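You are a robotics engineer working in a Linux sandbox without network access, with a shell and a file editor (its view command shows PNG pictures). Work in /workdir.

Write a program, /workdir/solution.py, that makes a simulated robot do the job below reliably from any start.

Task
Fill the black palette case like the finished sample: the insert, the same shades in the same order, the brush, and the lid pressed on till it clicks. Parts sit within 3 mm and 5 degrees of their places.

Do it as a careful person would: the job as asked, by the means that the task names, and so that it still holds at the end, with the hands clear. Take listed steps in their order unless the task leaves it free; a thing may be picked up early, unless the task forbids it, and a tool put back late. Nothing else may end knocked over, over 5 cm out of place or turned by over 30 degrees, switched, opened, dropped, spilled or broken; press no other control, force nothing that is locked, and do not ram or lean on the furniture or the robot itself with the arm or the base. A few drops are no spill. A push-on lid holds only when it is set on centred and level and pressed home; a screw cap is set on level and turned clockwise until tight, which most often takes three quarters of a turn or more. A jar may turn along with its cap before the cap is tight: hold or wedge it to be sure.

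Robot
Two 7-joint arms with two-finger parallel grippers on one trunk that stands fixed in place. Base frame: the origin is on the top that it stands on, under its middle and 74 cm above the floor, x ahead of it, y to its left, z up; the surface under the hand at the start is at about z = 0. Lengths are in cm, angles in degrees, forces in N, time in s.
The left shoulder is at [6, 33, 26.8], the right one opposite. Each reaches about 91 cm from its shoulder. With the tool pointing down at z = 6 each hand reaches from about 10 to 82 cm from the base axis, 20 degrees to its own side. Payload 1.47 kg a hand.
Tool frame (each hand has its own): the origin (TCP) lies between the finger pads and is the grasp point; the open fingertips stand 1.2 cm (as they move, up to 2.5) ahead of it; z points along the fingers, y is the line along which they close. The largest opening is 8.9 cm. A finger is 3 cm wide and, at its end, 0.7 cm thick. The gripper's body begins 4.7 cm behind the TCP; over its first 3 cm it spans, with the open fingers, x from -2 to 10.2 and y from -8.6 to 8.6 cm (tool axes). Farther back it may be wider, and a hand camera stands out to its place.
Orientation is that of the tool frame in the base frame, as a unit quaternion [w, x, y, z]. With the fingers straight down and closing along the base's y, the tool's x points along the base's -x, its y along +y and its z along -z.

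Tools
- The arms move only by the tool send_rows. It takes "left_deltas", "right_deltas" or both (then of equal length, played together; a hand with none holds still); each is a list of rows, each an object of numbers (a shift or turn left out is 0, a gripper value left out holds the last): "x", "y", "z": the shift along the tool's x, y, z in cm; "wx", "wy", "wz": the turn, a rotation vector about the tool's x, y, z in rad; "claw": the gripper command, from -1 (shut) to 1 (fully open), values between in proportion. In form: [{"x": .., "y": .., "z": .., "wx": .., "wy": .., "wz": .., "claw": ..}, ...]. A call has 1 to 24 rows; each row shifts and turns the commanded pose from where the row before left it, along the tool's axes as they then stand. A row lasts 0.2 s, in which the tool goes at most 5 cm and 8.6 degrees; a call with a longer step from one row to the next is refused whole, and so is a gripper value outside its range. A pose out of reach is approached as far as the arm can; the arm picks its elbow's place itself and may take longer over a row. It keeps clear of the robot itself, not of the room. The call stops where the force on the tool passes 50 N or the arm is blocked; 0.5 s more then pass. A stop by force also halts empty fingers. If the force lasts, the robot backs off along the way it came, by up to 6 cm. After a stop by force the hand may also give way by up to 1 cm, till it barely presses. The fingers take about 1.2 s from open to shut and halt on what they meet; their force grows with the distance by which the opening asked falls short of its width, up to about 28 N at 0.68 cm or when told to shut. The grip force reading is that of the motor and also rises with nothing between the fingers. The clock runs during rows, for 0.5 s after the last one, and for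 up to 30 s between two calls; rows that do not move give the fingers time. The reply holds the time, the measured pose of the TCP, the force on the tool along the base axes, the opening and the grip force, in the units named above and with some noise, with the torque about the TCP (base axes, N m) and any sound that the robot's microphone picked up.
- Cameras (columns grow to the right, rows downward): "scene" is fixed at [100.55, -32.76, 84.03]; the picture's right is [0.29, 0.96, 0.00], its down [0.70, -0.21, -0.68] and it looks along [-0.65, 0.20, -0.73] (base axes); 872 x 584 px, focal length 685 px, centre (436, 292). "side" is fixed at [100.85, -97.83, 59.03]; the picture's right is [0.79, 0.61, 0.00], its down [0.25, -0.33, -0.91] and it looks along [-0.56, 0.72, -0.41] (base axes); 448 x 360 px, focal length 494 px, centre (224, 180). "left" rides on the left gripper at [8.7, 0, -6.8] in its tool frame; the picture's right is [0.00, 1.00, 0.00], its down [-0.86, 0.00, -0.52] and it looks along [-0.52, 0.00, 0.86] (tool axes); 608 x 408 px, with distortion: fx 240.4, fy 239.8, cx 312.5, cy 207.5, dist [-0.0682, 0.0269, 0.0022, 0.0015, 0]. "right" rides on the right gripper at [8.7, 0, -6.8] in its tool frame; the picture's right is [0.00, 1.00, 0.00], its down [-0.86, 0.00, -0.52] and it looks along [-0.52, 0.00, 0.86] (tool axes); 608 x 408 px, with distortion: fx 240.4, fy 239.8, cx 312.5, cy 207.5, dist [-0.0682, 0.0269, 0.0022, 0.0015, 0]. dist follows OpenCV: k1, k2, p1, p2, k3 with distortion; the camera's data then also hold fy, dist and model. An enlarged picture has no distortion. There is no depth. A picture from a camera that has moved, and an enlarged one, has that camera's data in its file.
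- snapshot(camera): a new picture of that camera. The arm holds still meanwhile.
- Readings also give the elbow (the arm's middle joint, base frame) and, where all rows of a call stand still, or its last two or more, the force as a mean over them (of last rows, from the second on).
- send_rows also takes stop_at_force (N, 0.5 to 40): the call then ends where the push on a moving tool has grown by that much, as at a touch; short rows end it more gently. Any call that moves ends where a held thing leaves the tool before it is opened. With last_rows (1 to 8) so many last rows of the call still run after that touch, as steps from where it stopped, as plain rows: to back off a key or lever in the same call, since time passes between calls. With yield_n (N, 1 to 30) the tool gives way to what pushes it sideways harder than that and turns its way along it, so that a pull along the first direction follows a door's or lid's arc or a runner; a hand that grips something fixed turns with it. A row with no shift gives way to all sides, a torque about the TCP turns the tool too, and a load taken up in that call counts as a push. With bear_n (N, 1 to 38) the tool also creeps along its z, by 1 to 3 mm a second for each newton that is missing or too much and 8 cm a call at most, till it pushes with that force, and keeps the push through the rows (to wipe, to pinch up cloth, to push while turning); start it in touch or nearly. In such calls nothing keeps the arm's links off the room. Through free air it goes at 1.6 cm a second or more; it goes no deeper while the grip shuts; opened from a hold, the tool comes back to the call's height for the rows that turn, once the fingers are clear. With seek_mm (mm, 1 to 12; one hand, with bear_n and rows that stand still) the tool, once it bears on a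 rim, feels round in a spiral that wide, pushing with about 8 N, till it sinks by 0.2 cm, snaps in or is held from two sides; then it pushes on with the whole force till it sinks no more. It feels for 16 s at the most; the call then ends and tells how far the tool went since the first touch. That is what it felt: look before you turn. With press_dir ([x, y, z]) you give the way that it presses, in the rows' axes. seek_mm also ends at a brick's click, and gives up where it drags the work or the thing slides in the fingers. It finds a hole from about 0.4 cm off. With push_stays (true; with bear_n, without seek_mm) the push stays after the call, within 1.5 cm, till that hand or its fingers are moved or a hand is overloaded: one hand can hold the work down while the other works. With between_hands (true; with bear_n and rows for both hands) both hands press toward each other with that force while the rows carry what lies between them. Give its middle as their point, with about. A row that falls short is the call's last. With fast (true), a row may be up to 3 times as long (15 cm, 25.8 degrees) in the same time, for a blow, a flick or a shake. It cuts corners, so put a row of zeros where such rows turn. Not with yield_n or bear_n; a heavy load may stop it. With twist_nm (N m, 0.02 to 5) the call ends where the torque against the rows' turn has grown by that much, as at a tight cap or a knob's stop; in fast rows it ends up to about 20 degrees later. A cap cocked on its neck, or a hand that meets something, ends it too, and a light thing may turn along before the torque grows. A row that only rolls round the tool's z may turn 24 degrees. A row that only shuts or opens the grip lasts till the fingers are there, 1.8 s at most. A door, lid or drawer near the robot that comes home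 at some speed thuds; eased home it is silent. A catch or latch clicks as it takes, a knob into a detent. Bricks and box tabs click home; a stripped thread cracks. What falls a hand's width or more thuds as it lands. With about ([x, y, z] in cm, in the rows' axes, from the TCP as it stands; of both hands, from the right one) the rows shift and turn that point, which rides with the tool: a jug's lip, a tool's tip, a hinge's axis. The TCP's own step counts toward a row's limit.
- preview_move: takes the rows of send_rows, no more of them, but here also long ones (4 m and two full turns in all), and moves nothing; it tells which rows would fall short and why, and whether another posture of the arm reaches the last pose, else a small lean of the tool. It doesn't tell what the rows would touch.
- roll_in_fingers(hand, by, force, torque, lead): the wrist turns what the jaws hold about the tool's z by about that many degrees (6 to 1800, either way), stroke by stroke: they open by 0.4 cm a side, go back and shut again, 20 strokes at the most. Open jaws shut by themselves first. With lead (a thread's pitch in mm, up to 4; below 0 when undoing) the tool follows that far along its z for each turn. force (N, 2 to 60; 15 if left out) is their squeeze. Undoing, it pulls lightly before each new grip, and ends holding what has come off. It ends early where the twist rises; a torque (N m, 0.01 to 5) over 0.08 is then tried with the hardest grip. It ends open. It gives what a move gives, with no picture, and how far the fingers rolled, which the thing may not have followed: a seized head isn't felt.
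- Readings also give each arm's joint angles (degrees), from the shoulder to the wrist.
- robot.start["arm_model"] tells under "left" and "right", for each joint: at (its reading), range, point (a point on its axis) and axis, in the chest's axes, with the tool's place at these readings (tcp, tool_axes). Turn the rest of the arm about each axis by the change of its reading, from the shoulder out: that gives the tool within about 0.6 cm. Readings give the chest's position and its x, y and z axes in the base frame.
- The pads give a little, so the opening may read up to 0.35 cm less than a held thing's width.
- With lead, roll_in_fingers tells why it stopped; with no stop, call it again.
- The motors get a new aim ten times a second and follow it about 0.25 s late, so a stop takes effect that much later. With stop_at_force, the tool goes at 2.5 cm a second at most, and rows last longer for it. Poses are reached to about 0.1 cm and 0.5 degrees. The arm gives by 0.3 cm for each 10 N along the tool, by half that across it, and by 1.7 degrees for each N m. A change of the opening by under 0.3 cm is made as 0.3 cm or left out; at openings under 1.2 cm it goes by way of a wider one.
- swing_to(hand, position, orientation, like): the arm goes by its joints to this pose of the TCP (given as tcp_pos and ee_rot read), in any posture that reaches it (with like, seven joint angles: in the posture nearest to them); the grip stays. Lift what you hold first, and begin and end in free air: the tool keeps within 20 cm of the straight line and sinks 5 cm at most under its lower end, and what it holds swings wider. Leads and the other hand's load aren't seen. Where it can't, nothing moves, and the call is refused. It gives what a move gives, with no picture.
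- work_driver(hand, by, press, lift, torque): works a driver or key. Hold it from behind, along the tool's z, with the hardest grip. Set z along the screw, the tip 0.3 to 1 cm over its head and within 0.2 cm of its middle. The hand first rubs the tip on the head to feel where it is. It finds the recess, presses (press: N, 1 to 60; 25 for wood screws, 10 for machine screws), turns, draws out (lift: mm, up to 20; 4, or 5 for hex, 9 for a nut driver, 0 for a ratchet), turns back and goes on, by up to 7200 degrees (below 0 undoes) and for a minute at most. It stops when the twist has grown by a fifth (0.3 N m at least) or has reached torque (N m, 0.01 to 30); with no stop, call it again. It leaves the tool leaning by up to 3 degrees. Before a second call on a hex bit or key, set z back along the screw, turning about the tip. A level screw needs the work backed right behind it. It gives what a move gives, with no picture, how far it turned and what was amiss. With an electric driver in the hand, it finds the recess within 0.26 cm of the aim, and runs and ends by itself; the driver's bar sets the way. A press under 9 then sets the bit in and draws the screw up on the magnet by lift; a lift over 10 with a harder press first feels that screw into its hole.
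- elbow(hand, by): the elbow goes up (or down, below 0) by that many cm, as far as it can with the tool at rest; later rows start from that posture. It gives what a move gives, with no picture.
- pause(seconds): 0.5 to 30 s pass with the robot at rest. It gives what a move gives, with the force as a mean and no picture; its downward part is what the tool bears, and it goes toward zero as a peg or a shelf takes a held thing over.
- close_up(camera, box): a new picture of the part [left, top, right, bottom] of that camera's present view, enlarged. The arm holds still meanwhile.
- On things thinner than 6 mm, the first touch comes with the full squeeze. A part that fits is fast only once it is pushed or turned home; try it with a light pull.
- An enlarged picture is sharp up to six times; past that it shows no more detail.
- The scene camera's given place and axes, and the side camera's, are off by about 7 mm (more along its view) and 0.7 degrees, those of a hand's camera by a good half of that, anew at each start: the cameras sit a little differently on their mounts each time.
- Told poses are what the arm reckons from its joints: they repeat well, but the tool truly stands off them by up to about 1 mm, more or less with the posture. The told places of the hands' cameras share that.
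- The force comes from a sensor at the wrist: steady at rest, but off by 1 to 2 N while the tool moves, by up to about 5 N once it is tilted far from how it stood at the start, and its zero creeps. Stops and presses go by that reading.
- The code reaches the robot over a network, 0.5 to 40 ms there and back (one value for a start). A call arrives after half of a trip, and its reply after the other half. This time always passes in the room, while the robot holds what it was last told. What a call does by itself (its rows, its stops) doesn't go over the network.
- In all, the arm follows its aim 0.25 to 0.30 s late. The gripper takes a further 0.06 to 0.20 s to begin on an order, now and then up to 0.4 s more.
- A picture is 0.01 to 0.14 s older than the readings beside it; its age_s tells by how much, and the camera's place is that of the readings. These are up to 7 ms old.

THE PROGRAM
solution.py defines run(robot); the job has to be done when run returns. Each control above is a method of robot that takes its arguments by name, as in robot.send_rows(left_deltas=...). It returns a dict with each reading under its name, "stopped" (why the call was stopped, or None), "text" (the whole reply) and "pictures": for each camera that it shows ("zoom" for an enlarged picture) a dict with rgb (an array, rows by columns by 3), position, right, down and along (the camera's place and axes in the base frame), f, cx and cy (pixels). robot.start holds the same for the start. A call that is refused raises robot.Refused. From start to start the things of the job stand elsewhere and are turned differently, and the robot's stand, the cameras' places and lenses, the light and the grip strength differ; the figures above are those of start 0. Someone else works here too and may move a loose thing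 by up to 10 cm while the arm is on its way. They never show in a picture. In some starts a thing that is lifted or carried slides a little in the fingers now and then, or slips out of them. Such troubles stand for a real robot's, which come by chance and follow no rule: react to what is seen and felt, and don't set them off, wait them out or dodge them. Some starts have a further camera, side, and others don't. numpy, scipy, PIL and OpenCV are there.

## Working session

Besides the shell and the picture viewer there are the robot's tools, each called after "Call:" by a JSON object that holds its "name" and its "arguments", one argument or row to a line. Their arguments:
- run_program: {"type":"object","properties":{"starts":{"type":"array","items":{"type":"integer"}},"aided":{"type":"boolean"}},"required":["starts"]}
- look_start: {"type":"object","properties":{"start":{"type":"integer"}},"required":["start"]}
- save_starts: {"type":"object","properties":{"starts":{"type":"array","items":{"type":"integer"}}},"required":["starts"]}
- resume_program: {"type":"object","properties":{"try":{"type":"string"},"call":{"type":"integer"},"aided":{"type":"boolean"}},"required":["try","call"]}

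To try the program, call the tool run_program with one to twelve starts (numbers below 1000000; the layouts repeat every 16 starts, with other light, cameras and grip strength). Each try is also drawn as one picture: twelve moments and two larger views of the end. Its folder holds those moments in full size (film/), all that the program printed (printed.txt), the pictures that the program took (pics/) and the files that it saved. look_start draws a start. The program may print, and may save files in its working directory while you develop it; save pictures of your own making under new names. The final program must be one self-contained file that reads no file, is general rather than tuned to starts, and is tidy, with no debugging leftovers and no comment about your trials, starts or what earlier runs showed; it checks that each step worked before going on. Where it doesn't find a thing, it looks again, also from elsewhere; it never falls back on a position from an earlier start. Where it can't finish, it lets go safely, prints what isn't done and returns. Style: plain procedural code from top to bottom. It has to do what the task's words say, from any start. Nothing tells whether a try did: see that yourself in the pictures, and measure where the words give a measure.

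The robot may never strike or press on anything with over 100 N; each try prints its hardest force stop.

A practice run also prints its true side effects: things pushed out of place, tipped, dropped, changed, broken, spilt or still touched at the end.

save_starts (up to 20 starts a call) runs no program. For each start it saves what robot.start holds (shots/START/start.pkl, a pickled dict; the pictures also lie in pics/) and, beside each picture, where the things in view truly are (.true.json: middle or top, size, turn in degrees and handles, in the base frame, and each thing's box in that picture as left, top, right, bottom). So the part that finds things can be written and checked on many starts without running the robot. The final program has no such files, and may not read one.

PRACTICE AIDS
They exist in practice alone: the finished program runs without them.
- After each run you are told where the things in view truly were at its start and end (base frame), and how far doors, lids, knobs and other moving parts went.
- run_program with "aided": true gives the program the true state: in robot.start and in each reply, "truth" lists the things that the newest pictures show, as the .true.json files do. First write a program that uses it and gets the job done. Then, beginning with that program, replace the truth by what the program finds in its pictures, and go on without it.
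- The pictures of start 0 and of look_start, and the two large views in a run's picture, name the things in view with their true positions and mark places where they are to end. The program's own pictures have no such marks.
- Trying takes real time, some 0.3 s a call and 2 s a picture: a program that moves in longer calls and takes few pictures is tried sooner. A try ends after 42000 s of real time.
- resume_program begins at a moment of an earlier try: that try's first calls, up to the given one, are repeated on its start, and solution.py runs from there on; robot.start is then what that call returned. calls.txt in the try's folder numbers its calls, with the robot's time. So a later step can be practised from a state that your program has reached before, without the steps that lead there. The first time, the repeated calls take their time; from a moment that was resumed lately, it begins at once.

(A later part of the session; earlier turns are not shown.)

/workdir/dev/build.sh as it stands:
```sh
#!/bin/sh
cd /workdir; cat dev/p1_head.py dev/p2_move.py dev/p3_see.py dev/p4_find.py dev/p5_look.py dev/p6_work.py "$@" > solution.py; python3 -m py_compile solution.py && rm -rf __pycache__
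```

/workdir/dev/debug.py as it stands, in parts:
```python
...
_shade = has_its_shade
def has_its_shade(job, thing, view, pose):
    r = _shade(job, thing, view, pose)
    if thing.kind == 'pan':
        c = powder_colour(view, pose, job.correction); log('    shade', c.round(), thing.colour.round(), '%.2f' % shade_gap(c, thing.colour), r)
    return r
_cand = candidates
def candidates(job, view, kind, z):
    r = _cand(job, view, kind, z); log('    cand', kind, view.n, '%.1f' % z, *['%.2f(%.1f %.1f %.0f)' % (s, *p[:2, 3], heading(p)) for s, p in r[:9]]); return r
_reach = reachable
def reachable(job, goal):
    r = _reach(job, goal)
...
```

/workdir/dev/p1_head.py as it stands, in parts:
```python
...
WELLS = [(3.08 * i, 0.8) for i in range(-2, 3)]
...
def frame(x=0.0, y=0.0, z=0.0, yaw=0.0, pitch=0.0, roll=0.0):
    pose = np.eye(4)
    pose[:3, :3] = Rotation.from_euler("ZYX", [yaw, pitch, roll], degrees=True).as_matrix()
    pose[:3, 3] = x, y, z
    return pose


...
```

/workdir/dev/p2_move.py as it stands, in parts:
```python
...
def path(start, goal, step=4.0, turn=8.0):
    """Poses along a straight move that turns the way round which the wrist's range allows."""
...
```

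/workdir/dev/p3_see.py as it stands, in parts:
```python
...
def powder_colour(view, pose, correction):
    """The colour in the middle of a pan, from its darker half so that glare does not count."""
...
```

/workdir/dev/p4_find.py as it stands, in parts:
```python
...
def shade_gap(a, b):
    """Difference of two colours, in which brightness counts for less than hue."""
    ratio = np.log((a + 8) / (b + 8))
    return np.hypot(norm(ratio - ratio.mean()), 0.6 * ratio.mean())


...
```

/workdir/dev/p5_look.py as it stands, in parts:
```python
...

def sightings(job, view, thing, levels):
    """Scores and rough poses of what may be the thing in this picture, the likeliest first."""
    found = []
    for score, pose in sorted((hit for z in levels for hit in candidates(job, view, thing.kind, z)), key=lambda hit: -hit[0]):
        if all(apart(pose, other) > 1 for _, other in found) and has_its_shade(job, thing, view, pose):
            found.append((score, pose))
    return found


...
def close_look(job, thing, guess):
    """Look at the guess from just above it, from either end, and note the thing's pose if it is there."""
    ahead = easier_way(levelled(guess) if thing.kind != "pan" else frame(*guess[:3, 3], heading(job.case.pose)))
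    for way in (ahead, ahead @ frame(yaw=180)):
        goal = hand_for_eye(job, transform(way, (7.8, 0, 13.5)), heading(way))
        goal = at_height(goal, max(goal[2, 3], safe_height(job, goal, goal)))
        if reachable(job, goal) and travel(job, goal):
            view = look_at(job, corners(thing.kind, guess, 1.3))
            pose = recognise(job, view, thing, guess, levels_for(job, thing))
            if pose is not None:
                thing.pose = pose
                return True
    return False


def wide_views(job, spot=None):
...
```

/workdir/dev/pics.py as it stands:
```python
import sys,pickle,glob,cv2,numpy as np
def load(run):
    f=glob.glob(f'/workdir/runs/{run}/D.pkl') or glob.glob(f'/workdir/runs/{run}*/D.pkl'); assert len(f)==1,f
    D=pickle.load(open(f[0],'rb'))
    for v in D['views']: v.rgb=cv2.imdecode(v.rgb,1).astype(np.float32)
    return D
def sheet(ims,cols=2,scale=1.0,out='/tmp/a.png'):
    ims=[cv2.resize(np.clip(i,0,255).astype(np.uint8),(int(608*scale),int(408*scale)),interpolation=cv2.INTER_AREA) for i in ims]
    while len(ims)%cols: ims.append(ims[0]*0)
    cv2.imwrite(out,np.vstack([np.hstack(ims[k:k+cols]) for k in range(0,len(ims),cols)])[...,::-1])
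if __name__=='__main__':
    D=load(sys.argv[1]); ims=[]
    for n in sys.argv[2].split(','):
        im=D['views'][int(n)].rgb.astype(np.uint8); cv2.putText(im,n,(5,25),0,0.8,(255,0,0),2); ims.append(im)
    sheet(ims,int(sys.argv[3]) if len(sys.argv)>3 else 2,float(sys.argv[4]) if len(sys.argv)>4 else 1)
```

```bash
cd /workdir; python3 dev/pics.py 013 13,14,23,24,25,26,28,29,32 3 0.75; grep '< plan' runs/013_start0/log.txt
```

```text
< plan   ('(31.29 -22.32 4.60 y135.0 t35.6)', [('case', '(37.70 -16.05 2.00 y135.1 t0.3)', None), ('insert', '(22.36 5.84 2.00 y138.0 t0.0)', None), ('brush', '(30.31 6.89 2.10 y135.0 t0.0)', None), ('lid', '(13.66 -6.20 1.25 y42.0 t0.0)', None), ('shade 2', '(44.35 -29.19 2.50 y0.0 t0.0)', array([253.68, 252.1 , 218.01], dtype=float32)), ('shade 1', '(52.60 -37.29 2.50 y0.0 t0.0)', array([253.95, 179.78, 203.6 ], dtype=float32)), ('spare pan', '(49.45 -24.24 2.50 y0.0 t0.0)', array([ 93.9 , 175.29, 108.22], dtype=float32)), ('shade 5', '(53.50 -28.29 2.50 y0.0 t0.0)', array([147.29,  96.31,  73.5 ], dtype=float32)), ('shade 4', '(54.40 -19.29 2.50 y0.0 t0.0)', array([253.41, 140.24,  73.44], dtype=float32)), ('spare pan', '(48.55 -33.24 2.50 y0.0 t0.0)', array([ 88.49, 130.51, 218.48], dtype=float32)), ('shade 3', '(62.50 -27.39 2.50 y0.0 t0.0)', array([142.86,  88.24, 174.  ], dtype=float32))]) t87
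```

View /tmp/a.png

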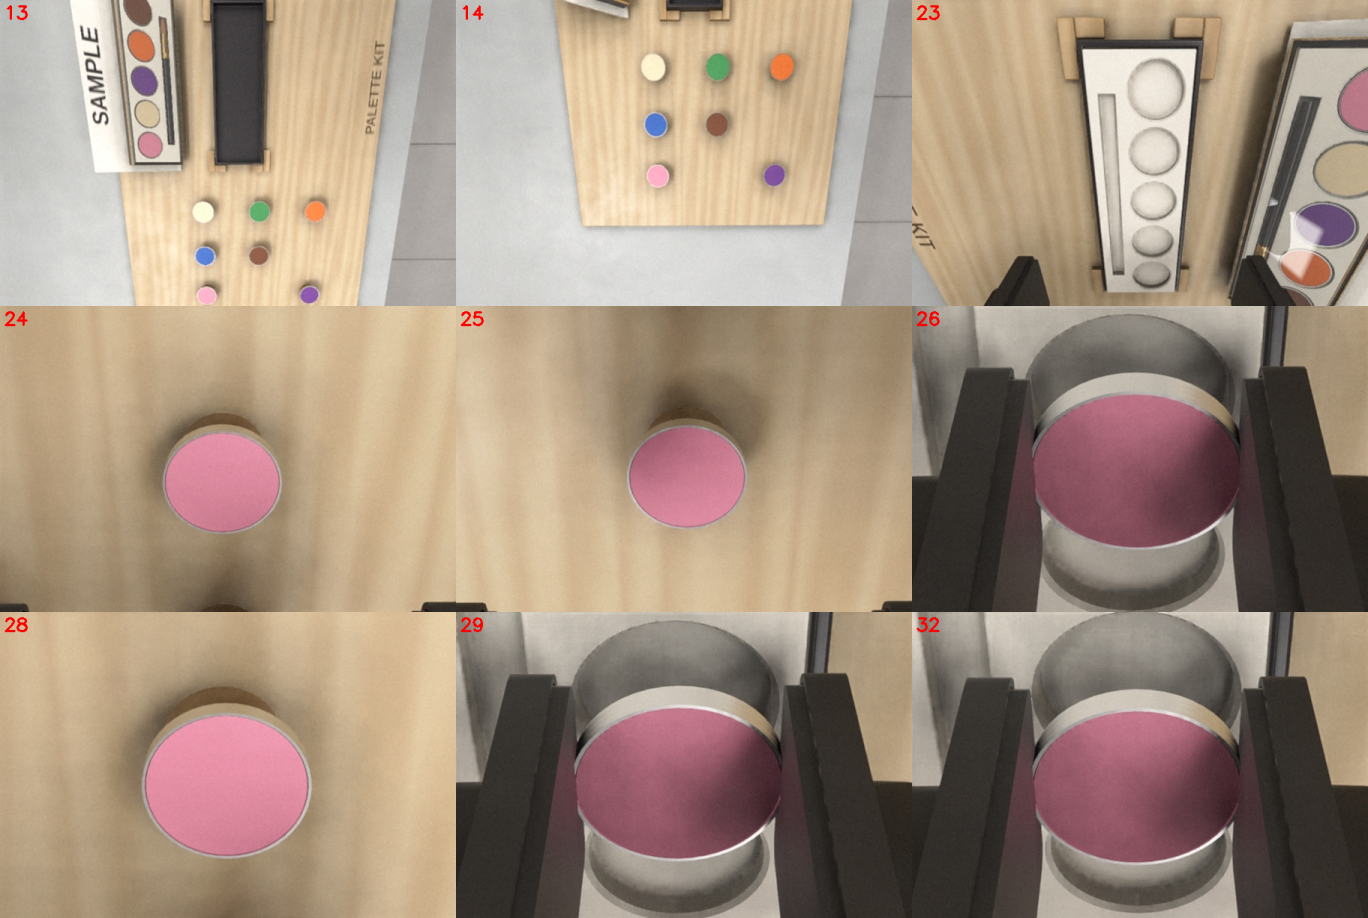

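```bash
cd /workdir; python3 - <<'E'
import json,glob,collections
for d in sorted(glob.glob('shots/*'),key=lambda s:int(s.split('/')[1])):
    names=set()
    for f in glob.glob(d+'/**/*.true.json',recursive=True):
        j=json.load(open(f)); 
        L=j if isinstance(j,list) else j.get('things',j)
        for t in L: 
            n=t['name'] if isinstance(t,dict) else t
            if 'eyeshadow' in n: names.add(n.split()[0])
    print(d,sorted(names))
E
python3 - <<'E'
import sys; sys.path.insert(0,'/workdir/dev')
from pics import *
for r in ['011_start0','011_start1','011_start7']:
    D=load(r); print(r,list(D.keys()),len(D['views']))
E
```

```text
shots/0 ['blue', 'brown', 'cream', 'green', 'orange', 'pink', 'purple']
shots/1 ['blue', 'brown', 'cream', 'green', 'orange', 'pink', 'purple']
shots/2 ['brown', 'cream', 'green', 'orange', 'pink', 'purple']
shots/3 ['brown', 'cream', 'green', 'orange', 'pink', 'purple']
shots/4 ['blue', 'brown', 'cream', 'green', 'orange', 'pink', 'purple']
shots/5 ['blue', 'brown', 'cream', 'green', 'orange', 'pink', 'purple']
shots/6 ['blue', 'brown', 'cream', 'green', 'orange', 'pink', 'purple']
shots/7 ['blue', 'brown', 'cream', 'green', 'orange', 'pink', 'purple']
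shots/8 ['blue', 'brown', 'cream', 'green', 'orange', 'pink', 'purple']
shots/9 ['blue', 'brown', 'cream', 'green', 'orange', 'pink', 'purple']
shots/10 ['blue', 'brown', 'cream', 'green', 'orange', 'pink', 'purple']
shots/11 ['blue', 'brown', 'cream', 'green', 'orange', 'pink', 'purple']
shots/12 ['brown', 'cream', 'green', 'orange', 'pink', 'purple']
shots/13 ['blue', 'brown', 'cream', 'green', 'orange', 'pink', 'purple']
shots/14 ['blue', 'brown', 'cream', 'green', 'orange', 'pink', 'purple']
shots/15 ['blue', 'brown', 'cream', 'green', 'orange', 'pink', 'purple']
011_start0 ['views', 'fits'] 15
011_start1 ['views', 'fits'] 15
011_start7 ['views', 'fits'] 15
```

```bash
cd /workdir; python3 - <<'E'
p='dev/p5_look.py'; s=open(p).read()
old=s[s.index("def has_its_shade"):s.index("def sightings")]
new='''def has_its_shade(job, thing, view, pose):
    """Is the colour at this pose near the pan's shade, and nearer to it than to other shades or an empty well?"""
    if thing.kind != "pan" or thing is job.held:
        return True
    colour = powder_colour(view, pose, job.correction)
    rivals = [other for other in job.things if other.colour is not None]
    return min(rivals, key=lambda rival: shade_gap(rival.colour, colour)) is thing and shade_gap(thing.colour, colour) < 0.4


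'''
s=s.replace(old,new)
s=s.replace('''            if pose is not None:
                thing.pose = pose
                return True
''','''            if pose is not None:
                thing.pose = pose
                if thing.kind == "pan" or (thing is job.insert and thing.colour is None):
                    thing.colour = powder_colour(view, pose @ frame(y=WELLS[0][1] * (thing is job.insert)), job.correction)
                return True
''')
open(p,'w').write(s)
p='dev/p4_find.py'; s=open(p).read()
s=s.replace("0.6 * ratio.mean())","0.2 * ratio.mean())"); open(p,'w').write(s)
E
dev/build.sh dev/debug.py
```

```text
(no output)
```

Call:
{"name": "run_program", "arguments": {
  "starts": [0,1]
}}

```text
start 0: the program ran to its end; ended at 390 s after 337 calls; force stops 0; side effects: none; picture: runs/014_start0/film.png
truly, at the start (base frame, cm): palette insert middle [22.3, 5.8, 1.5], turned -42.0 degrees; pink eyeshadow middle [52.6, -37.2, 2.3], turned 135.0 degrees; cream eyeshadow middle [44.4, -29.1, 2.3], turned 135.0 degrees; purple eyeshadow middle [62.4, -27.3, 2.3], turned 135.0 degrees; orange eyeshadow middle [54.3, -19.2, 2.3], turned 135.0 degrees; brown eyeshadow middle [53.5, -28.3, 2.3], turned 135.0 degrees; eye brush middle [30.6, 6.6, 2.1], turned 135.0 degrees; palette lid middle [13.7, -6.2, 1.4], turned 43.0 degrees; blue eyeshadow middle [48.5, -33.2, 2.3], turned 135.0 degrees; finished sample middle [30.1, -23.6, 3.9], turned 135.0 degrees; green eyeshadow middle [49.4, -24.2, 2.3], turned 135.0 degrees; palette case middle [37.7, -16.0, 1.5], turned 135.0 degrees; palette kit board middle [38.4, -15.3, 1.1], turned 135.0 degrees
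truly, at the end (base frame, cm): palette insert middle [37.7, -16.1, 1.8], turned 135.0 degrees; pink eyeshadow middle [41.5, -21.1, 2.2], turned -45.0 degrees; cream eyeshadow middle [44.4, -29.1, 2.3], turned 135.0 degrees; purple eyeshadow middle [62.5, -27.3, 2.3], turned 135.0 degrees; orange eyeshadow middle [54.3, -19.2, 2.3], turned 135.0 degrees; brown eyeshadow middle [53.5, -28.3, 2.3], turned 135.0 degrees; eye brush middle [30.6, 6.6, 2.1], turned 135.0 degrees; palette lid middle [13.7, -6.2, 1.4], turned 43.0 degrees; green eyeshadow middle [49.4, -24.2, 2.3], turned 135.0 degrees; palette case middle [37.7, -16.1, 1.5], turned 135.0 degrees; finished sample middle [30.1, -23.6, 3.9], turned 135.0 degrees; palette kit board middle [38.4, -15.3, 1.1], turned 135.0 degrees; blue eyeshadow middle [48.5, -33.2, 2.3], turned 135.0 degrees
Stopped: the shade 1 will not go into its place. Not done: shade 1, shade 2, shade 3, shade 4, shade 5, brush, lid.

start 1: the program ran to its end; ended at 582 s after 523 calls; force stops 0; side effects: none; picture: runs/014_start1/film.png
truly, at the start (base frame, cm): palette insert middle [28.5, -2.6, 1.5], turned 135.0 degrees; pink eyeshadow middle [56.1, -40.8, 2.3], turned 135.0 degrees; cream eyeshadow middle [48.0, -32.6, 2.3], turned 135.0 degrees; purple eyeshadow middle [66.0, -30.9, 2.3], turned 135.0 degrees; orange eyeshadow middle [57.9, -22.7, 2.3], turned 135.0 degrees; brown eyeshadow middle [57.0, -31.8, 2.3], turned 135.0 degrees; eye brush middle [34.2, 3.1, 2.1], turned 135.0 degrees; palette lid middle [23.8, -17.5, 1.4], turned 46.0 degrees; finished sample middle [33.7, -27.1, 3.9], turned 135.0 degrees; palette case middle [41.2, -19.6, 1.5], turned 135.0 degrees; palette kit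 board middle [41.9, -18.9, 1.1], turned 135.0 degrees; green eyeshadow middle [52.9, -27.7, 2.3], turned 135.0 degrees; blue eyeshadow middle [52.1, -36.7, 2.3], turned 135.0 degrees
truly, at the end (base frame, cm): palette insert middle [40.4, -19.3, 2.3], turned 140.0 degrees; pink eyeshadow middle [44.7, -23.9, 2.7], turned 133.0 degrees; cream eyeshadow middle [48.0, -32.6, 2.3], turned 135.0 degrees; purple eyeshadow middle [66.0, -30.9, 2.3], turned 135.0 degrees; orange eyeshadow middle [57.9, -22.7, 2.3], turned 135.0 degrees; brown eyeshadow middle [57.0, -31.8, 2.3], turned 135.0 degrees; eye brush middle [34.2, 3.1, 2.1], turned 135.0 degrees; palette lid middle [23.9, -17.4, 1.4], turned 46.0 degrees; palette case middle [40.4, -19.3, 2.0], turned 140.0 degrees; green eyeshadow middle [52.9, -27.7, 2.3], turned 135.0 degrees; finished sample middle [33.7, -27.1, 3.9], turned 135.0 degrees; palette kit board middle [42.0, -18.9, 1.1], turned 135.0 degrees; blue eyeshadow middle [52.1, -36.7, 2.3], turned 135.0 degrees
Stopped: the shade 1 will not go into its place. Not done: shade 1, shade 2, shade 3, shade 4, shade 5, brush, lid.
```

```bash
cd /workdir; for s in 0 1; do echo == $s; awk '/> fit_in shade 1/{f=1} f' runs/014_start$s/log.txt | grep -v ' send ' | cut -c1-200 | head -52; done
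```

```text
== 0
> fit_in shade 1
> locate insert
  open 8.07 -> 8.11 0.0 F [0.0, 0.4, 0.0] (37.88 -15.75 7.82 y-45.2 t0.1)
    fit#15 insert [23] from (37.69 -16.03 2.40 y134.9 t0.0) -> (37.72 -16.09 2.52 y134.9 t0.6) q1.00
< locate insert  (37.72 -16.09 2.52 y134.9 t0.6) off seat (-0.06 0.02 0.12 y0.0 t0.6) t198
> locate shade 1
  open 5.60 -> 5.64 0.1 F [0.3, 0.2, -0.1] (37.24 -15.55 9.56 y-44.9 t0.1)
    fit#16 pan [24] from (52.60 -37.22 2.48 y0.0 t0.0) -> (53.24 -37.82 3.71 y0.4 t7.0) q0.48
    cand pan 24 2.5 0.81(52.7 -37.3 0)
    cand pan 24 1.3 0.80(52.2 -37.0 0)
    shade [234. 146. 169.] [253. 185. 209.] 0.12 True
    fit#17 pan [24] from (52.71 -37.33 2.48 y0.0 t0.0) -> (53.19 -37.79 3.62 y0.4 t7.3) q0.48
    fit#18 pan [25] from (52.60 -37.22 2.48 y0.0 t0.0) -> (52.62 -37.28 2.54 y0.0 t0.2) q1.00
    shade [198. 120. 139.] [253. 185. 209.] 0.15 True
< locate shade 1  (52.62 -37.28 2.54 y0.0 t0.2) t212
> pick_up shade 1 
  open 4.00 -> 4.04 0.1 F [0.0, 0.2, 0.1] (52.95 -37.59 9.55 y135.0 t0.3)
  open 1.80 -> 2.59 27.4 F [-0.1, 0.4, 0.3] (52.66 -37.23 4.60 y135.2 t0.4)
< pick_up shade 1  True (-0.00 0.00 2.07 y0.0 t0.0) t225
> set_in shade 1
> measure_load shade 1
    fit#19 pan [26] from (37.03 -16.69 4.00 y-44.8 t0.2) -> (37.01 -16.77 3.96 y-44.8 t0.7) q0.83
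    shade [134.  80.  92.] [198. 120. 139.] 0.08 True
< measure_load shade 1 True (0.02 0.07 2.11 y0.1 t0.6) t231
> check_base shade 1
    fit#20 insert [27] from (37.72 -16.09 2.52 y134.9 t0.6) -> (37.70 -16.08 2.47 y134.9 t0.5) q1.00
< check_base shade 1 True (37.70 -16.08 2.47 y134.9 t0.5) t232
> let_go 
  open 3.50 -> 3.44 0.0 F [0.0, 0.3, 0.5] (41.54 -20.91 4.93 y-45.2 t0.2)
< let_go    t244
< set_in shade 1 True  t244
> locate shade 1
  open 5.60 -> 5.64 0.1 F [-0.1, 0.2, 0.1] (41.54 -20.91 7.98 y-45.2 t0.2)
    fit#21 pan [28] from (41.48 -21.01 2.45 y134.9 t0.0) -> (41.86 -21.38 3.19 y135.0 t3.7) q0.97
    shade [192. 114. 133.] [198. 120. 139.] 0.02 True
< locate shade 1  (41.86 -21.38 3.19 y135.0 t3.7) off seat (-0.53 -0.01 0.74 y0.1 t3.7) t248
> pick_up shade 1 
  open 4.00 -> 3.96 0.1 F [0.0, 0.3, 0.1] (41.03 -20.62 9.61 y-44.9 t0.3)
  open 1.80 -> 1.76 0.0 F [0.2, 0.2, 0.2] (41.76 -21.49 5.21 y-44.7 t4.0)
  open 4.00 -> 3.96 0.0 F [0.1, 0.2, 0.2] (41.76 -21.49 5.21 y-44.7 t4.0)
< pick_up shade 1  False (0.00 -0.00 2.05 y0.0 t0.0) t263
> locate shade 1
  open 5.60 -> 5.64 0.1 F [0.0, 0.2, 0.3] (41.78 -21.55 8.22 y-44.7 t4.0)
    fit#22 pan [29] from (41.86 -21.38 3.19 y135.0 t3.7) -> (41.93 -21.44 3.23 y134.8 t4.0) q0.97
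    shade [205. 122. 143.] [192. 114. 133.] 0.01 True
< locate shade 1  (41.93 -21.44 3.23 y134.8 t4.0) off seat (-0.62 -0.01 0.78 y-0.1 t4.0) t267
> pick_up shade 1 
  open 4.00 -> 3.96 0.0 F [-0.2, 0.1, 0.3] (41.45 -21.05 10.38 y-44.8 t0.4)
  open 1.80 -> 1.76 0.1 F [0.0, 0.2, 0.4] (41.87 -21.50 5.34 y14.6 t3.5)
  open 4.00 -> 3.96 0.1 F [0.0, 0.2, 0.4] (41.87 -21.50 5.34 y14.6 t3.5)
< pick_up shade 1  False (-0.00 0.00 2.11 y60.0 t0.0) t284
> locate shade 1
== 1
> fit_in shade 1
> locate insert
  open 8.07 -> 8.04 0.1 F [-0.2, -0.1, -0.4] (40.49 -18.98 8.17 y-40.8 t0.4)
    fit#35 insert [41] from (40.39 -19.36 2.88 y139.2 t0.0) -> (40.41 -19.29 2.94 y139.2 t0.6) q1.00
< locate insert  (40.41 -19.29 2.94 y139.2 t0.6) off seat (0.03 -0.06 0.06 y0.0 t0.6) t404
> locate shade 1
  open 5.60 -> 5.65 0.0 F [-0.1, -0.2, -0.3] (39.79 -19.11 10.13 y-40.9 t0.2)
    fit#36 pan [42] from (56.04 -40.87 2.44 y0.0 t0.0) -> (56.12 -40.74 2.47 y0.0 t0.2) q0.95
    shade [255. 166. 200.] [255. 189. 223.] 0.10 True
< locate shade 1  (56.12 -40.74 2.47 y0.0 t0.2) t411
> pick_up shade 1 
  open 4.00 -> 4.03 0.2 F [0.1, -0.2, -0.4] (55.43 -40.61 9.61 y-40.9 t0.2)
  open 1.80 -> 2.6 27.6 F [-0.3, -0.1, -0.2] (56.08 -40.80 4.58 y-40.9 t0.3)
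< pick_up shade 1  True (0.00 -0.00 2.08 y0.0 t0.0) t424
> set_in shade 1
> measure_load shade 1
    fit#37 pan [43] from (39.77 -19.84 4.23 y-41.0 t0.4) -> (39.79 -19.74 4.15 y-41.2 t0.5) q0.85
    shade [125.  76.  91.] [255. 166. 200.] 0.15 True
< measure_load shade 1 True (-0.05 -0.10 2.14 y0.1 t0.3) t428
> check_base shade 1
    fit#38 insert [44] from (40.41 -19.29 2.94 y139.2 t0.6) -> (40.42 -19.30 2.93 y139.2 t0.5) q1.00
< check_base shade 1 True (40.42 -19.30 2.93 y139.2 t0.5) t429
> let_go 
  open 3.50 -> 3.49 0.1 F [0.0, -0.3, -0.3] (44.58 -24.02 5.33 y-40.9 t0.3)
< let_go    t443
< set_in shade 1 True  t443
> locate shade 1
  open 5.60 -> 5.56 0.1 F [-0.1, 0.0, -0.3] (44.54 -24.06 8.29 y-40.9 t0.3)
    fit#39 pan [45] from (44.57 -23.93 2.91 y139.2 t0.0) -> (45.09 -24.23 3.76 y139.1 t1.9) q0.99
    shade [185. 112. 138.] [255. 166. 200.] 0.08 True
< locate shade 1  (45.09 -24.23 3.76 y139.1 t1.9) off seat (-0.60 -0.11 0.85 y-0.2 t1.9) t447
> pick_up shade 1 
  open 4.00 -> 3.97 0.1 F [-0.2, -0.3, -0.2] (44.04 -23.81 10.19 y-41.0 t0.0)
  open 1.80 -> 1.76 0.0 F [-0.2, -0.1, -0.3] (45.11 -24.27 5.96 y-40.9 t0.1)
  open 4.00 -> 3.97 0.0 F [-0.2, -0.3, -0.3] (45.11 -24.27 5.95 y-40.9 t0.1)
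< pick_up shade 1  False (0.00 0.00 2.09 y0.0 t0.0) t462
> locate shade 1
  open 5.60 -> 5.56 0.1 F [-0.3, -0.3, -0.3] (45.08 -24.26 8.89 y-40.9 t0.1)
    fit#40 pan [46] from (45.09 -24.23 3.76 y139.1 t1.9) -> (45.15 -24.27 3.84 y139.0 t1.9) q0.99
    shade [198. 121. 148.] [185. 112. 138.] 0.01 True
< locate shade 1  (45.15 -24.27 3.84 y139.0 t1.9) off seat (-0.66 -0.13 0.93 y-0.2 t1.9) t466
> pick_up shade 1 
  open 4.00 -> 3.97 0.0 F [0.2, -0.5, -0.5] (44.61 -24.01 11.09 y-40.9 t0.1)
  open 1.80 -> 1.76 0.0 F [-0.1, -0.4, -0.1] (45.14 -24.27 6.01 y-100.9 t0.0)
  open 4.00 -> 3.97 0.2 F [-0.2, -0.5, -0.1] (45.14 -24.27 6.00 y-100.9 t0.0)
< pick_up shade 1  False (0.00 0.00 2.04 y-60.0 t0.0) t482
> locate shade 1
  open 5.60 -> 5.56 0.1 F [-0.1, -0.7, -0.5] (45.10 -24.28 8.97 y-100.9 t0.0)
    fit#41 pan [47] from (45.15 -24.27 3.84 y139.0 t1.9) -> (45.16 -24.27 3.83 y138.9 t1.9) q0.99
    shade [208. 127. 155.] [198. 121. 148.] 0.01 True
< locate shade 1  (45.16 -24.27 3.83 y138.9 t1.9) off seat (-0.67 -0.13 0.93 y-0.3 t1.9) t488
> pick_up shade 1 
```

```bash
cd /workdir; awk '/> fit_in insert/{f=1} /> fit_in shade 1/{exit} f' runs/014_start1/log.txt | cut -c1-230 | grep -v 'cand ' | head -120
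```

```text
> fit_in insert
> locate case
  open 8.78 -> 8.88 0.1 F [0.1, -0.1, -0.5] (34.87 -25.07 18.35 y85.1 t10.1)
  t121 send (40.82 -19.27 10.50 y-45.0 t0.0)  err [ 0.17 -0.02 -0.07] [-0.04 -0.11  0.11] F [0.2, -0.1, -0.3] w 8.88 
  t122 send (40.82 -19.27 9.27 y-45.0 t0.0)  err [ 0.24 -0.02 -0.05] [-0.04 -0.11  0.26] F [0.1, -0.2, -0.2] w 8.88 
    fit#10 case [18] from (41.28 -19.56 1.94 y135.0 t0.3) -> (41.34 -19.57 1.94 y134.9 t0.3) q1.00
< locate case  (41.34 -19.57 1.94 y134.9 t0.3) t123
> locate insert
  open 8.07 -> 8.08 0.2 F [0.0, -0.3, -0.1] (40.65 -19.15 9.24 y-44.9 t0.1)
  t126 send (40.82 -19.27 10.50 y-45.0 t0.0)  err [ 0.19 -0.04 -0.07] [-0.15 -0.06  0.11] F [0.3, -0.2, 0.0] w 8.08 
  t131 send (29.02 -2.88 10.50 y134.0 t0.0)  err [-0.21  0.06 -0.11] [0.04 0.11 0.35] F [0.0, 0.0, -0.1] w 8.08 
  t132 send (29.02 -2.88 9.27 y134.0 t0.0)  err [-0.24  0.1  -0.08] [0.04 0.11 0.1 ] F [-0.1, -0.1, -0.2] w 8.08 
    fit#11 insert [19] from (28.57 -2.59 1.94 y134.0 t0.0) -> (28.55 -2.57 2.01 y134.9 t0.2) q1.00
< locate insert  (28.55 -2.57 2.01 y134.9 t0.2) t133
> pick_up insert 
  open 6.47 -> 6.49 0.1 F [0.0, -0.2, 0.0] (28.80 -2.75 9.19 y134.1 t0.2)
  t136 send (28.55 -2.57 6.26 y134.9 t0.0)  err [-0.28  0.08 -0.09] [ 0.04  0.11 -0.19] F [0.2, -0.4, -0.4] w 6.49 
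  t137 send (28.55 -2.57 4.76 y134.9 t0.0) {'stop_at_force': 4} err [-0.2   0.05 -0.11] [ 0.15  0.06 -0.19] F [0.0, 0.0, 0.0] w 6.49 
  t138 send (28.66 -2.63 4.51 y135.0 t0.1) {'stop_at_force': 3} err [-0.2   0.02 -0.08] [ 0.24  0.1  -0.3 ] F [0.2, 0.1, -0.1] w 6.49 
  t140 send (28.69 -2.67 4.26 y135.1 t0.2) {'stop_at_force': 3} err [-0.15  0.02 -0.12] [-0.08  0.06  0.2 ] F [0.1, -0.1, -0.1] w 6.49 
  t141 send (28.68 -2.66 4.01 y134.9 t0.1) {'stop_at_force': 3} err [-0.16  0.03 -0.08] [ 0.07  0.17 -0.05] F [0.0, 0.2, -0.1] w 6.49 
  t142 send (28.69 -2.66 3.84 y134.9 t0.1) {'stop_at_force': 3} err [-0.16  0.05 -0.12] [ 0.1   0.23 -0.11] F [-0.1, 0.1, -0.2] w 6.49 
  open 4.28 -> 5.08 27.3 F [-1.1, -0.3, 4.4] (28.54 -2.56 3.80 y134.8 t0.3)
  t146 send (28.69 -2.66 5.34 y134.9 t0.1)  err [-0.14  0.07 -0.05] [ 0.1   0.23 -0.11] F [0.0, -0.1, -0.5] w 5.08 
< pick_up insert  True (0.00 -0.00 1.71 y0.0 t0.0) t146
> set_in insert
  t147 send (28.69 -2.66 6.37 y134.9 t0.1)  err [-0.15  0.04 -0.08] [ 0.1   0.23 -0.11] F [-0.2, -0.2, -0.5] w 5.08 
  t148 send (46.66 -14.28 6.35 y134.9 t0.0)  err [-0.06 -0.02 -0.06] [ 0.11 -0.04 -0.06] F [0.0, 0.1, -0.4] w 5.08 
> measure_load insert
    fit#12 insert [20] from (46.63 -14.22 4.58 y134.8 t0.1) -> (46.68 -14.14 4.46 y134.7 t0.5) q0.99
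< measure_load insert True (-0.05 0.13 1.82 y0.1 t0.6) t149
> check_base insert
    fit#13 case [21] from (41.34 -19.57 1.94 y134.9 t0.3) -> (41.37 -19.60 1.94 y134.7 t0.3) q0.00
< check_base insert False (41.34 -19.57 1.94 y134.9 t0.3) t150
< set_in insert False  t150
> put_back 
  t152 send (28.53 -2.56 6.51 y134.8 t0.3)  err [ 5.13 -1.13 -0.16] [-0.02  0.26 -0.11] F [0.0, -0.1, -0.3] w 4.03 stopped in row 5 (right hand): the held thing left the tool; the commanded pose is now the measured one
> let_go 
  open 5.98 -> 5.96 0.1 F [0.2, -0.3, -0.1] (32.94 -5.41 6.42 y134.7 t0.3)
  t156 send (32.95 -5.42 9.38 y134.7 t0.4)  err [0.01 0.07 0.03] [-0.04 -0.11 -0.  ] F [0.2, -0.2, -0.4] w 5.96 
< let_go    t156
< put_back    t156
> locate case
  open 8.78 -> 8.76 0.0 F [0.1, -0.2, -0.4] (32.91 -5.48 9.41 y134.7 t0.3)
  t159 send (32.95 -5.42 10.50 y134.7 t0.4)  err [0.01 0.08 0.06] [ 0.11 -0.04 -0.  ] F [0.4, -0.1, -0.1] w 8.76 
  t164 send (40.88 -19.28 10.50 y-45.1 t0.0)  err [-0.02  0.    0.06] [-0.04 -0.11 -0.06] F [0.1, -0.1, 0.0] w 8.76 
  t165 send (40.88 -19.28 9.27 y-45.1 t0.0)  err [ 0.08 -0.07  0.02] [ 0.06 -0.15  0.09] F [0.1, -0.3, 0.0] w 8.76 
    fit#14 case [22] from (41.34 -19.57 1.94 y134.9 t0.3) -> (41.33 -19.57 1.96 y134.9 t0.3) q1.00
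< locate case  (41.33 -19.57 1.96 y134.9 t0.3) t166
> locate insert
  open 8.07 -> 8.04 0.0 F [0.1, -0.1, 0.0] (40.79 -19.32 9.31 y-45.2 t0.1)
  t169 send (40.88 -19.28 10.50 y-45.1 t0.0)  err [ 0.08 -0.09  0.06] [-0.04 -0.11 -0.06] F [0.0, 0.1, -0.1] w 8.04 
  t174 send (33.55 -5.65 11.89 y134.6 t0.0)  err [-0.03 -0.03  0.04] [-0.06  0.15  0.02] F [0.0, -0.1, -0.4] w 8.04 
    fit#15 insert [23] from (33.09 -5.36 4.56 y134.6 t0.5) -> (34.14 -5.99 4.21 y132.5 t1.5) q0.20
    fit#16 insert [23] from (42.99 -11.59 1.94 y136.0 t0.0) -> (43.01 -11.63 2.07 y134.7 t0.3) q1.00
< locate insert  (43.01 -11.63 2.07 y134.7 t0.3) t175
> pick_up insert 
  open 5.78 -> 5.75 0.0 F [0.1, 0.0, -0.2] (33.55 -5.63 11.93 y134.4 t0.2)
  t180 send (43.01 -11.63 10.50 y134.7 t0.0)  err [0.03 0.01 0.08] [-0.11  0.04 -0.26] F [0.1, -0.4, 0.1] w 5.75 
  t181 send (43.01 -11.63 6.32 y134.7 t0.0)  err [-0.06  0.09  0.07] [-0.06  0.15 -0.26] F [-0.2, 0.1, -0.1] w 5.75 
  t183 send (43.01 -11.63 4.82 y134.7 t0.0) {'stop_at_force': 4} err [-0.03  0.04  0.04] [-0.06  0.15 -0.26] F [0.2, 0.1, -0.3] w 5.75 
  t184 send (43.05 -11.62 4.57 y134.9 t0.1) {'stop_at_force': 3} err [-0.05 -0.02  0.03] [-0.1   0.24 -0.42] F [0.0, 0.0, 0.0] w 5.75 
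  t185 send (43.04 -11.65 4.32 y135.0 t0.2) {'stop_at_force': 3} err [-0.04  0.01  0.05] [-0.12  0.07 -0.21] F [0.2, -0.3, 0.0] w 5.75 
  t186 send (43.04 -11.65 4.07 y135.0 t0.2) {'stop_at_force': 3} err [-0.01  0.04  0.11] [-0.14  0.01 -0.15] F [0.0, -0.3, 0.0] w 5.75 
  t187 send (43.05 -11.62 3.82 y134.9 t0.1) {'stop_at_force': 3} err [0.01 0.07 0.13] [-0.17 -0.05 -0.09] F [0.3, -0.1, 0.0] w 5.75 
  t188 send (43.06 -11.59 3.68 y134.9 t0.2) {'stop_at_force': 3} err [0.01 0.1  0.03] [-0.2  -0.12 -0.03] F [0.1, -0.1, -0.1] w 5.75 
  open 4.28 -> 5.08 27.4 F [0.0, -0.3, 2.5] (43.08 -11.61 3.81 y134.8 t0.2)
  t192 send (43.06 -11.59 5.18 y134.9 t0.2)  err [-0.01  0.04  0.13] [-0.2  -0.12 -0.03] F [0.0, 0.1, -0.1] w 5.08 
< pick_up insert  True (0.00 -0.00 1.64 y0.0 t0.0) t192
> set_in insert
  t193 send (43.06 -11.59 6.29 y134.9 t0.2)  err [-0.03  0.03  0.1 ] [-0.2  -0.12 -0.03] F [0.0, -0.1, -0.3] w 5.08 
  t194 send (46.64 -14.28 6.28 y134.9 t0.0)  err [-0.01  0.07  0.09] [-0.04 -0.11 -0.07] F [-0.1, 0.1, -0.6] w 5.08 
> measure_load insert
    fit#17 insert [24] from (46.59 -14.32 4.73 y134.8 t0.1) -> (46.68 -14.30 4.55 y134.8 t0.2) q0.99
< measure_load insert True (-0.09 0.11 1.81 y-0.0 t0.3) t195
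> check_base insert
    fit#18 case [25] from (41.33 -19.57 1.96 y134.9 t0.3) -> (41.38 -19.59 1.96 y134.7 t0.3) q0.00
< check_base insert False (41.33 -19.57 1.96 y134.9 t0.3) t196
< set_in insert False  t196
> put_back 
  t197 send (46.64 -14.28 6.49 y134.9 t0.0)  err [-0.01  0.12  0.06] [-0.04 -0.11 -0.07] F [0.0, -0.3, -0.2] w 5.08 
  t198 send (43.09 -11.61 6.49 y134.8 t0.2)  err [-0.01  0.11  0.06] [0.04 0.11 0.  ] F [0.2, -0.4, -0.4] w 5.08 
  t199 send (43.09 -11.61 5.31 y134.8 t0.2)  err [-0.04  0.12  0.11] [0.04 0.11 0.  ] F [0.1, -0.1, -0.3] w 5.08 
  t200 send (43.15 -11.58 5.06 y134.8 t0.3) {'stop_at_force': 3} err [-0.04  0.09  0.11] [0.07 0.17 0.  ] F [-0.2, -0.3, -0.1] w 5.08 
  t201 send (43.16 -11.58 4.81 y134.8 t0.4) {'stop_at_force': 3} err [-0.06  0.06  0.14] [0.1  0.23 0.  ] F [0.0, -0.3, -0.2] w 5.08 
  t202 send (43.16 -11.59 4.56 y134.8 t0.4) {'stop_at_force': 3} err [-0.08  0.07  0.15] [0.12 0.3  0.  ] F [-0.1, -0.4, -0.1] w 5.08 
  t204 send (43.18 -11.61 4.31 y134.8 t0.5) {'stop_at_force': 3} err [0.04 0.04 0.16] [-0.33 -0.19 -0.  ] F [-0.2, 0.0, -0.5] w 5.08 
  t205 send (43.12 -11.58 4.06 y134.8 t0.2) {'stop_at_force': 3} err [-0.    0.04  0.17] [-0.11  0.1   0.  ] F [0.0, -0.2, -0.2] w 5.08 
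  t206 send (43.11 -11.58 3.81 y134.8 t0.3) {'stop_at_force': 3} err [-0.02  0.07  0.14] [-0.08  0.16  0.  ] F [0.0, -0.2, -0.4] w 5.08 
  t207 send (43.13 -11.58 3.67 y134.8 t0.3) {'stop_at_force': 3} err [-0.05  0.1   0.16] [-0.06  0.22  0.  ] F [-0.2, -0.1, 0.0] w 5.08 
> let_go 
  open 5.98 -> 6.05 0.1 F [-0.1, -0.3, -0.1] (43.03 -11.61 3.82 y134.8 t0.1)
  t210 send (43.13 -11.58 6.67 y134.8 t0.3)  err [0.01 0.04 0.19] [-0.06  0.22  0.  ] F [0.3, 0.2, -0.2] w 6.05 
< let_go    t210
< put_back    t210
> locate case
  open 8.78 -> 8.84 0.1 F [0.2, 0.3, -0.2] (43.11 -11.61 6.86 y134.8 t0.1)
  t214 send (43.13 -11.58 10.50 y134.8 t0.3)  err [-0.02  0.03  0.22] [-0.06  0.22  0.  ] F [-0.2, -0.2, -0.2] w 8.84 
  t219 send (40.87 -19.29 10.50 y-45.1 t0.0)  err [ 0.03 -0.12  0.1 ] [ 0.06 -0.15 -0.18] F [0.0, -0.2, -0.2] w 8.84 
  t220 send (40.87 -19.29 9.29 y-45.1 t0.0)  err [ 0.11 -0.07  0.14] [ 0.06 -0.15  0.08] F [0.1, -0.1, 0.0] w 8.84 
    fit#19 case [26] from (41.33 -19.57 1.96 y134.9 t0.3) -> (41.35 -19.59 1.94 y134.9 t0.4) q1.00
< locate case  (41.35 -19.59 1.94 y134.9 t0.4) t221
> locate insert
  open 8.07 -> 8.13 0.0 F [0.0, -0.1, 0.0] (40.73 -19.27 9.44 y-45.0 t0.2)
  t224 send (40.87 -19.29 10.50 y-45.1 t0.0)  err [ 0.09 -0.03  0.19] [-0.04 -0.11  0.08] F [0.1, -0.2, -0.3] w 8.13 
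  t225 send (42.70 -11.31 10.50 y-45.2 t0.0)  err [0.06 0.01 0.16] [ 0.21 -0.09  0.12] F [0.0, 0.0, 0.1] w 8.13 
  t226 send (42.70 -11.31 9.35 y-45.2 t0.0)  err [ 0.07 -0.07  0.11] [ 0.06 -0.15  0.12] F [-0.3, -0.1, -0.3] w 8.13 
    fit#20 insert [27] from (43.16 -11.60 2.02 y134.8 t0.2) -> (43.14 -11.58 2.04 y134.8 t0.1) q1.00
< locate insert  (43.14 -11.58 2.04 y134.8 t0.1) t227
> pick_up insert 
  open 5.78 -> 5.71 0.1 F [-0.3, -0.1, -0.1] (42.59 -11.32 9.48 y-45.0 t0.2)
  t230 send (43.14 -11.58 6.28 y-45.2 t0.0)  err [ 0.07 -0.07  0.16] [ 0.06 -0.15  0.15] F [0.0, -0.2, 0.1] w 5.71 
  t231 send (43.14 -11.58 4.78 y-45.2 t0.0) {'stop_at_force': 4} err [ 0.08 -0.07  0.11] [ 0.06 -0.15  0.15] F [0.1, -0.3, -0.2] w 5.71 
  t232 send (43.20 -11.58 4.53 y-45.3 t0.1) {'stop_at_force': 3} err [ 0.01 -0.12  0.13] [ 0.1  -0.24  0.24] F [0.1, 0.2, 0.0] w 5.71 
  t234 send (43.22 -11.53 4.29 y-45.4 t0.2) {'stop_at_force': 3} err [-0.04 -0.06  0.16] [ 0.18 -0.22 -0.18] F [0.0, 0.0, 0.1] w 5.71 
  t235 send (43.18 -11.52 4.04 y-45.1 t0.2) {'stop_at_force': 3} err [-0.01 -0.06  0.17] [ 0.18 -0.1  -0.14] F [-0.1, -0.3, 0.1] w 5.71 
  t236 send (43.18 -11.52 3.79 y-45.1 t0.2) {'stop_at_force': 3} err [-0.01 -0.09  0.18] [ 0.21 -0.04 -0.2 ] F [-0.1, -0.1, 0.1] w 5.71 
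  t237 send (43.19 -11.51 3.60 y-45.0 t0.2) {'stop_at_force': 3} err [-0.02 -0.1   0.17] [ 0.23  0.03 -0.26] F [0.1, 0.2, 0.0] w 5.71 
  open 4.28 -> 5.08 27.0 F [-0.4, 0.0, 0.8] (43.13 -11.60 3.78 y-45.3 t0.1)
  t240 send (43.19 -11.51 5.10 y-45.0 t0.2)  err [ 0.01 -0.06  0.2 ] [ 0.23  0.03 -0.26] F [-0.2, 0.1, -0.3] w 5.08 
```

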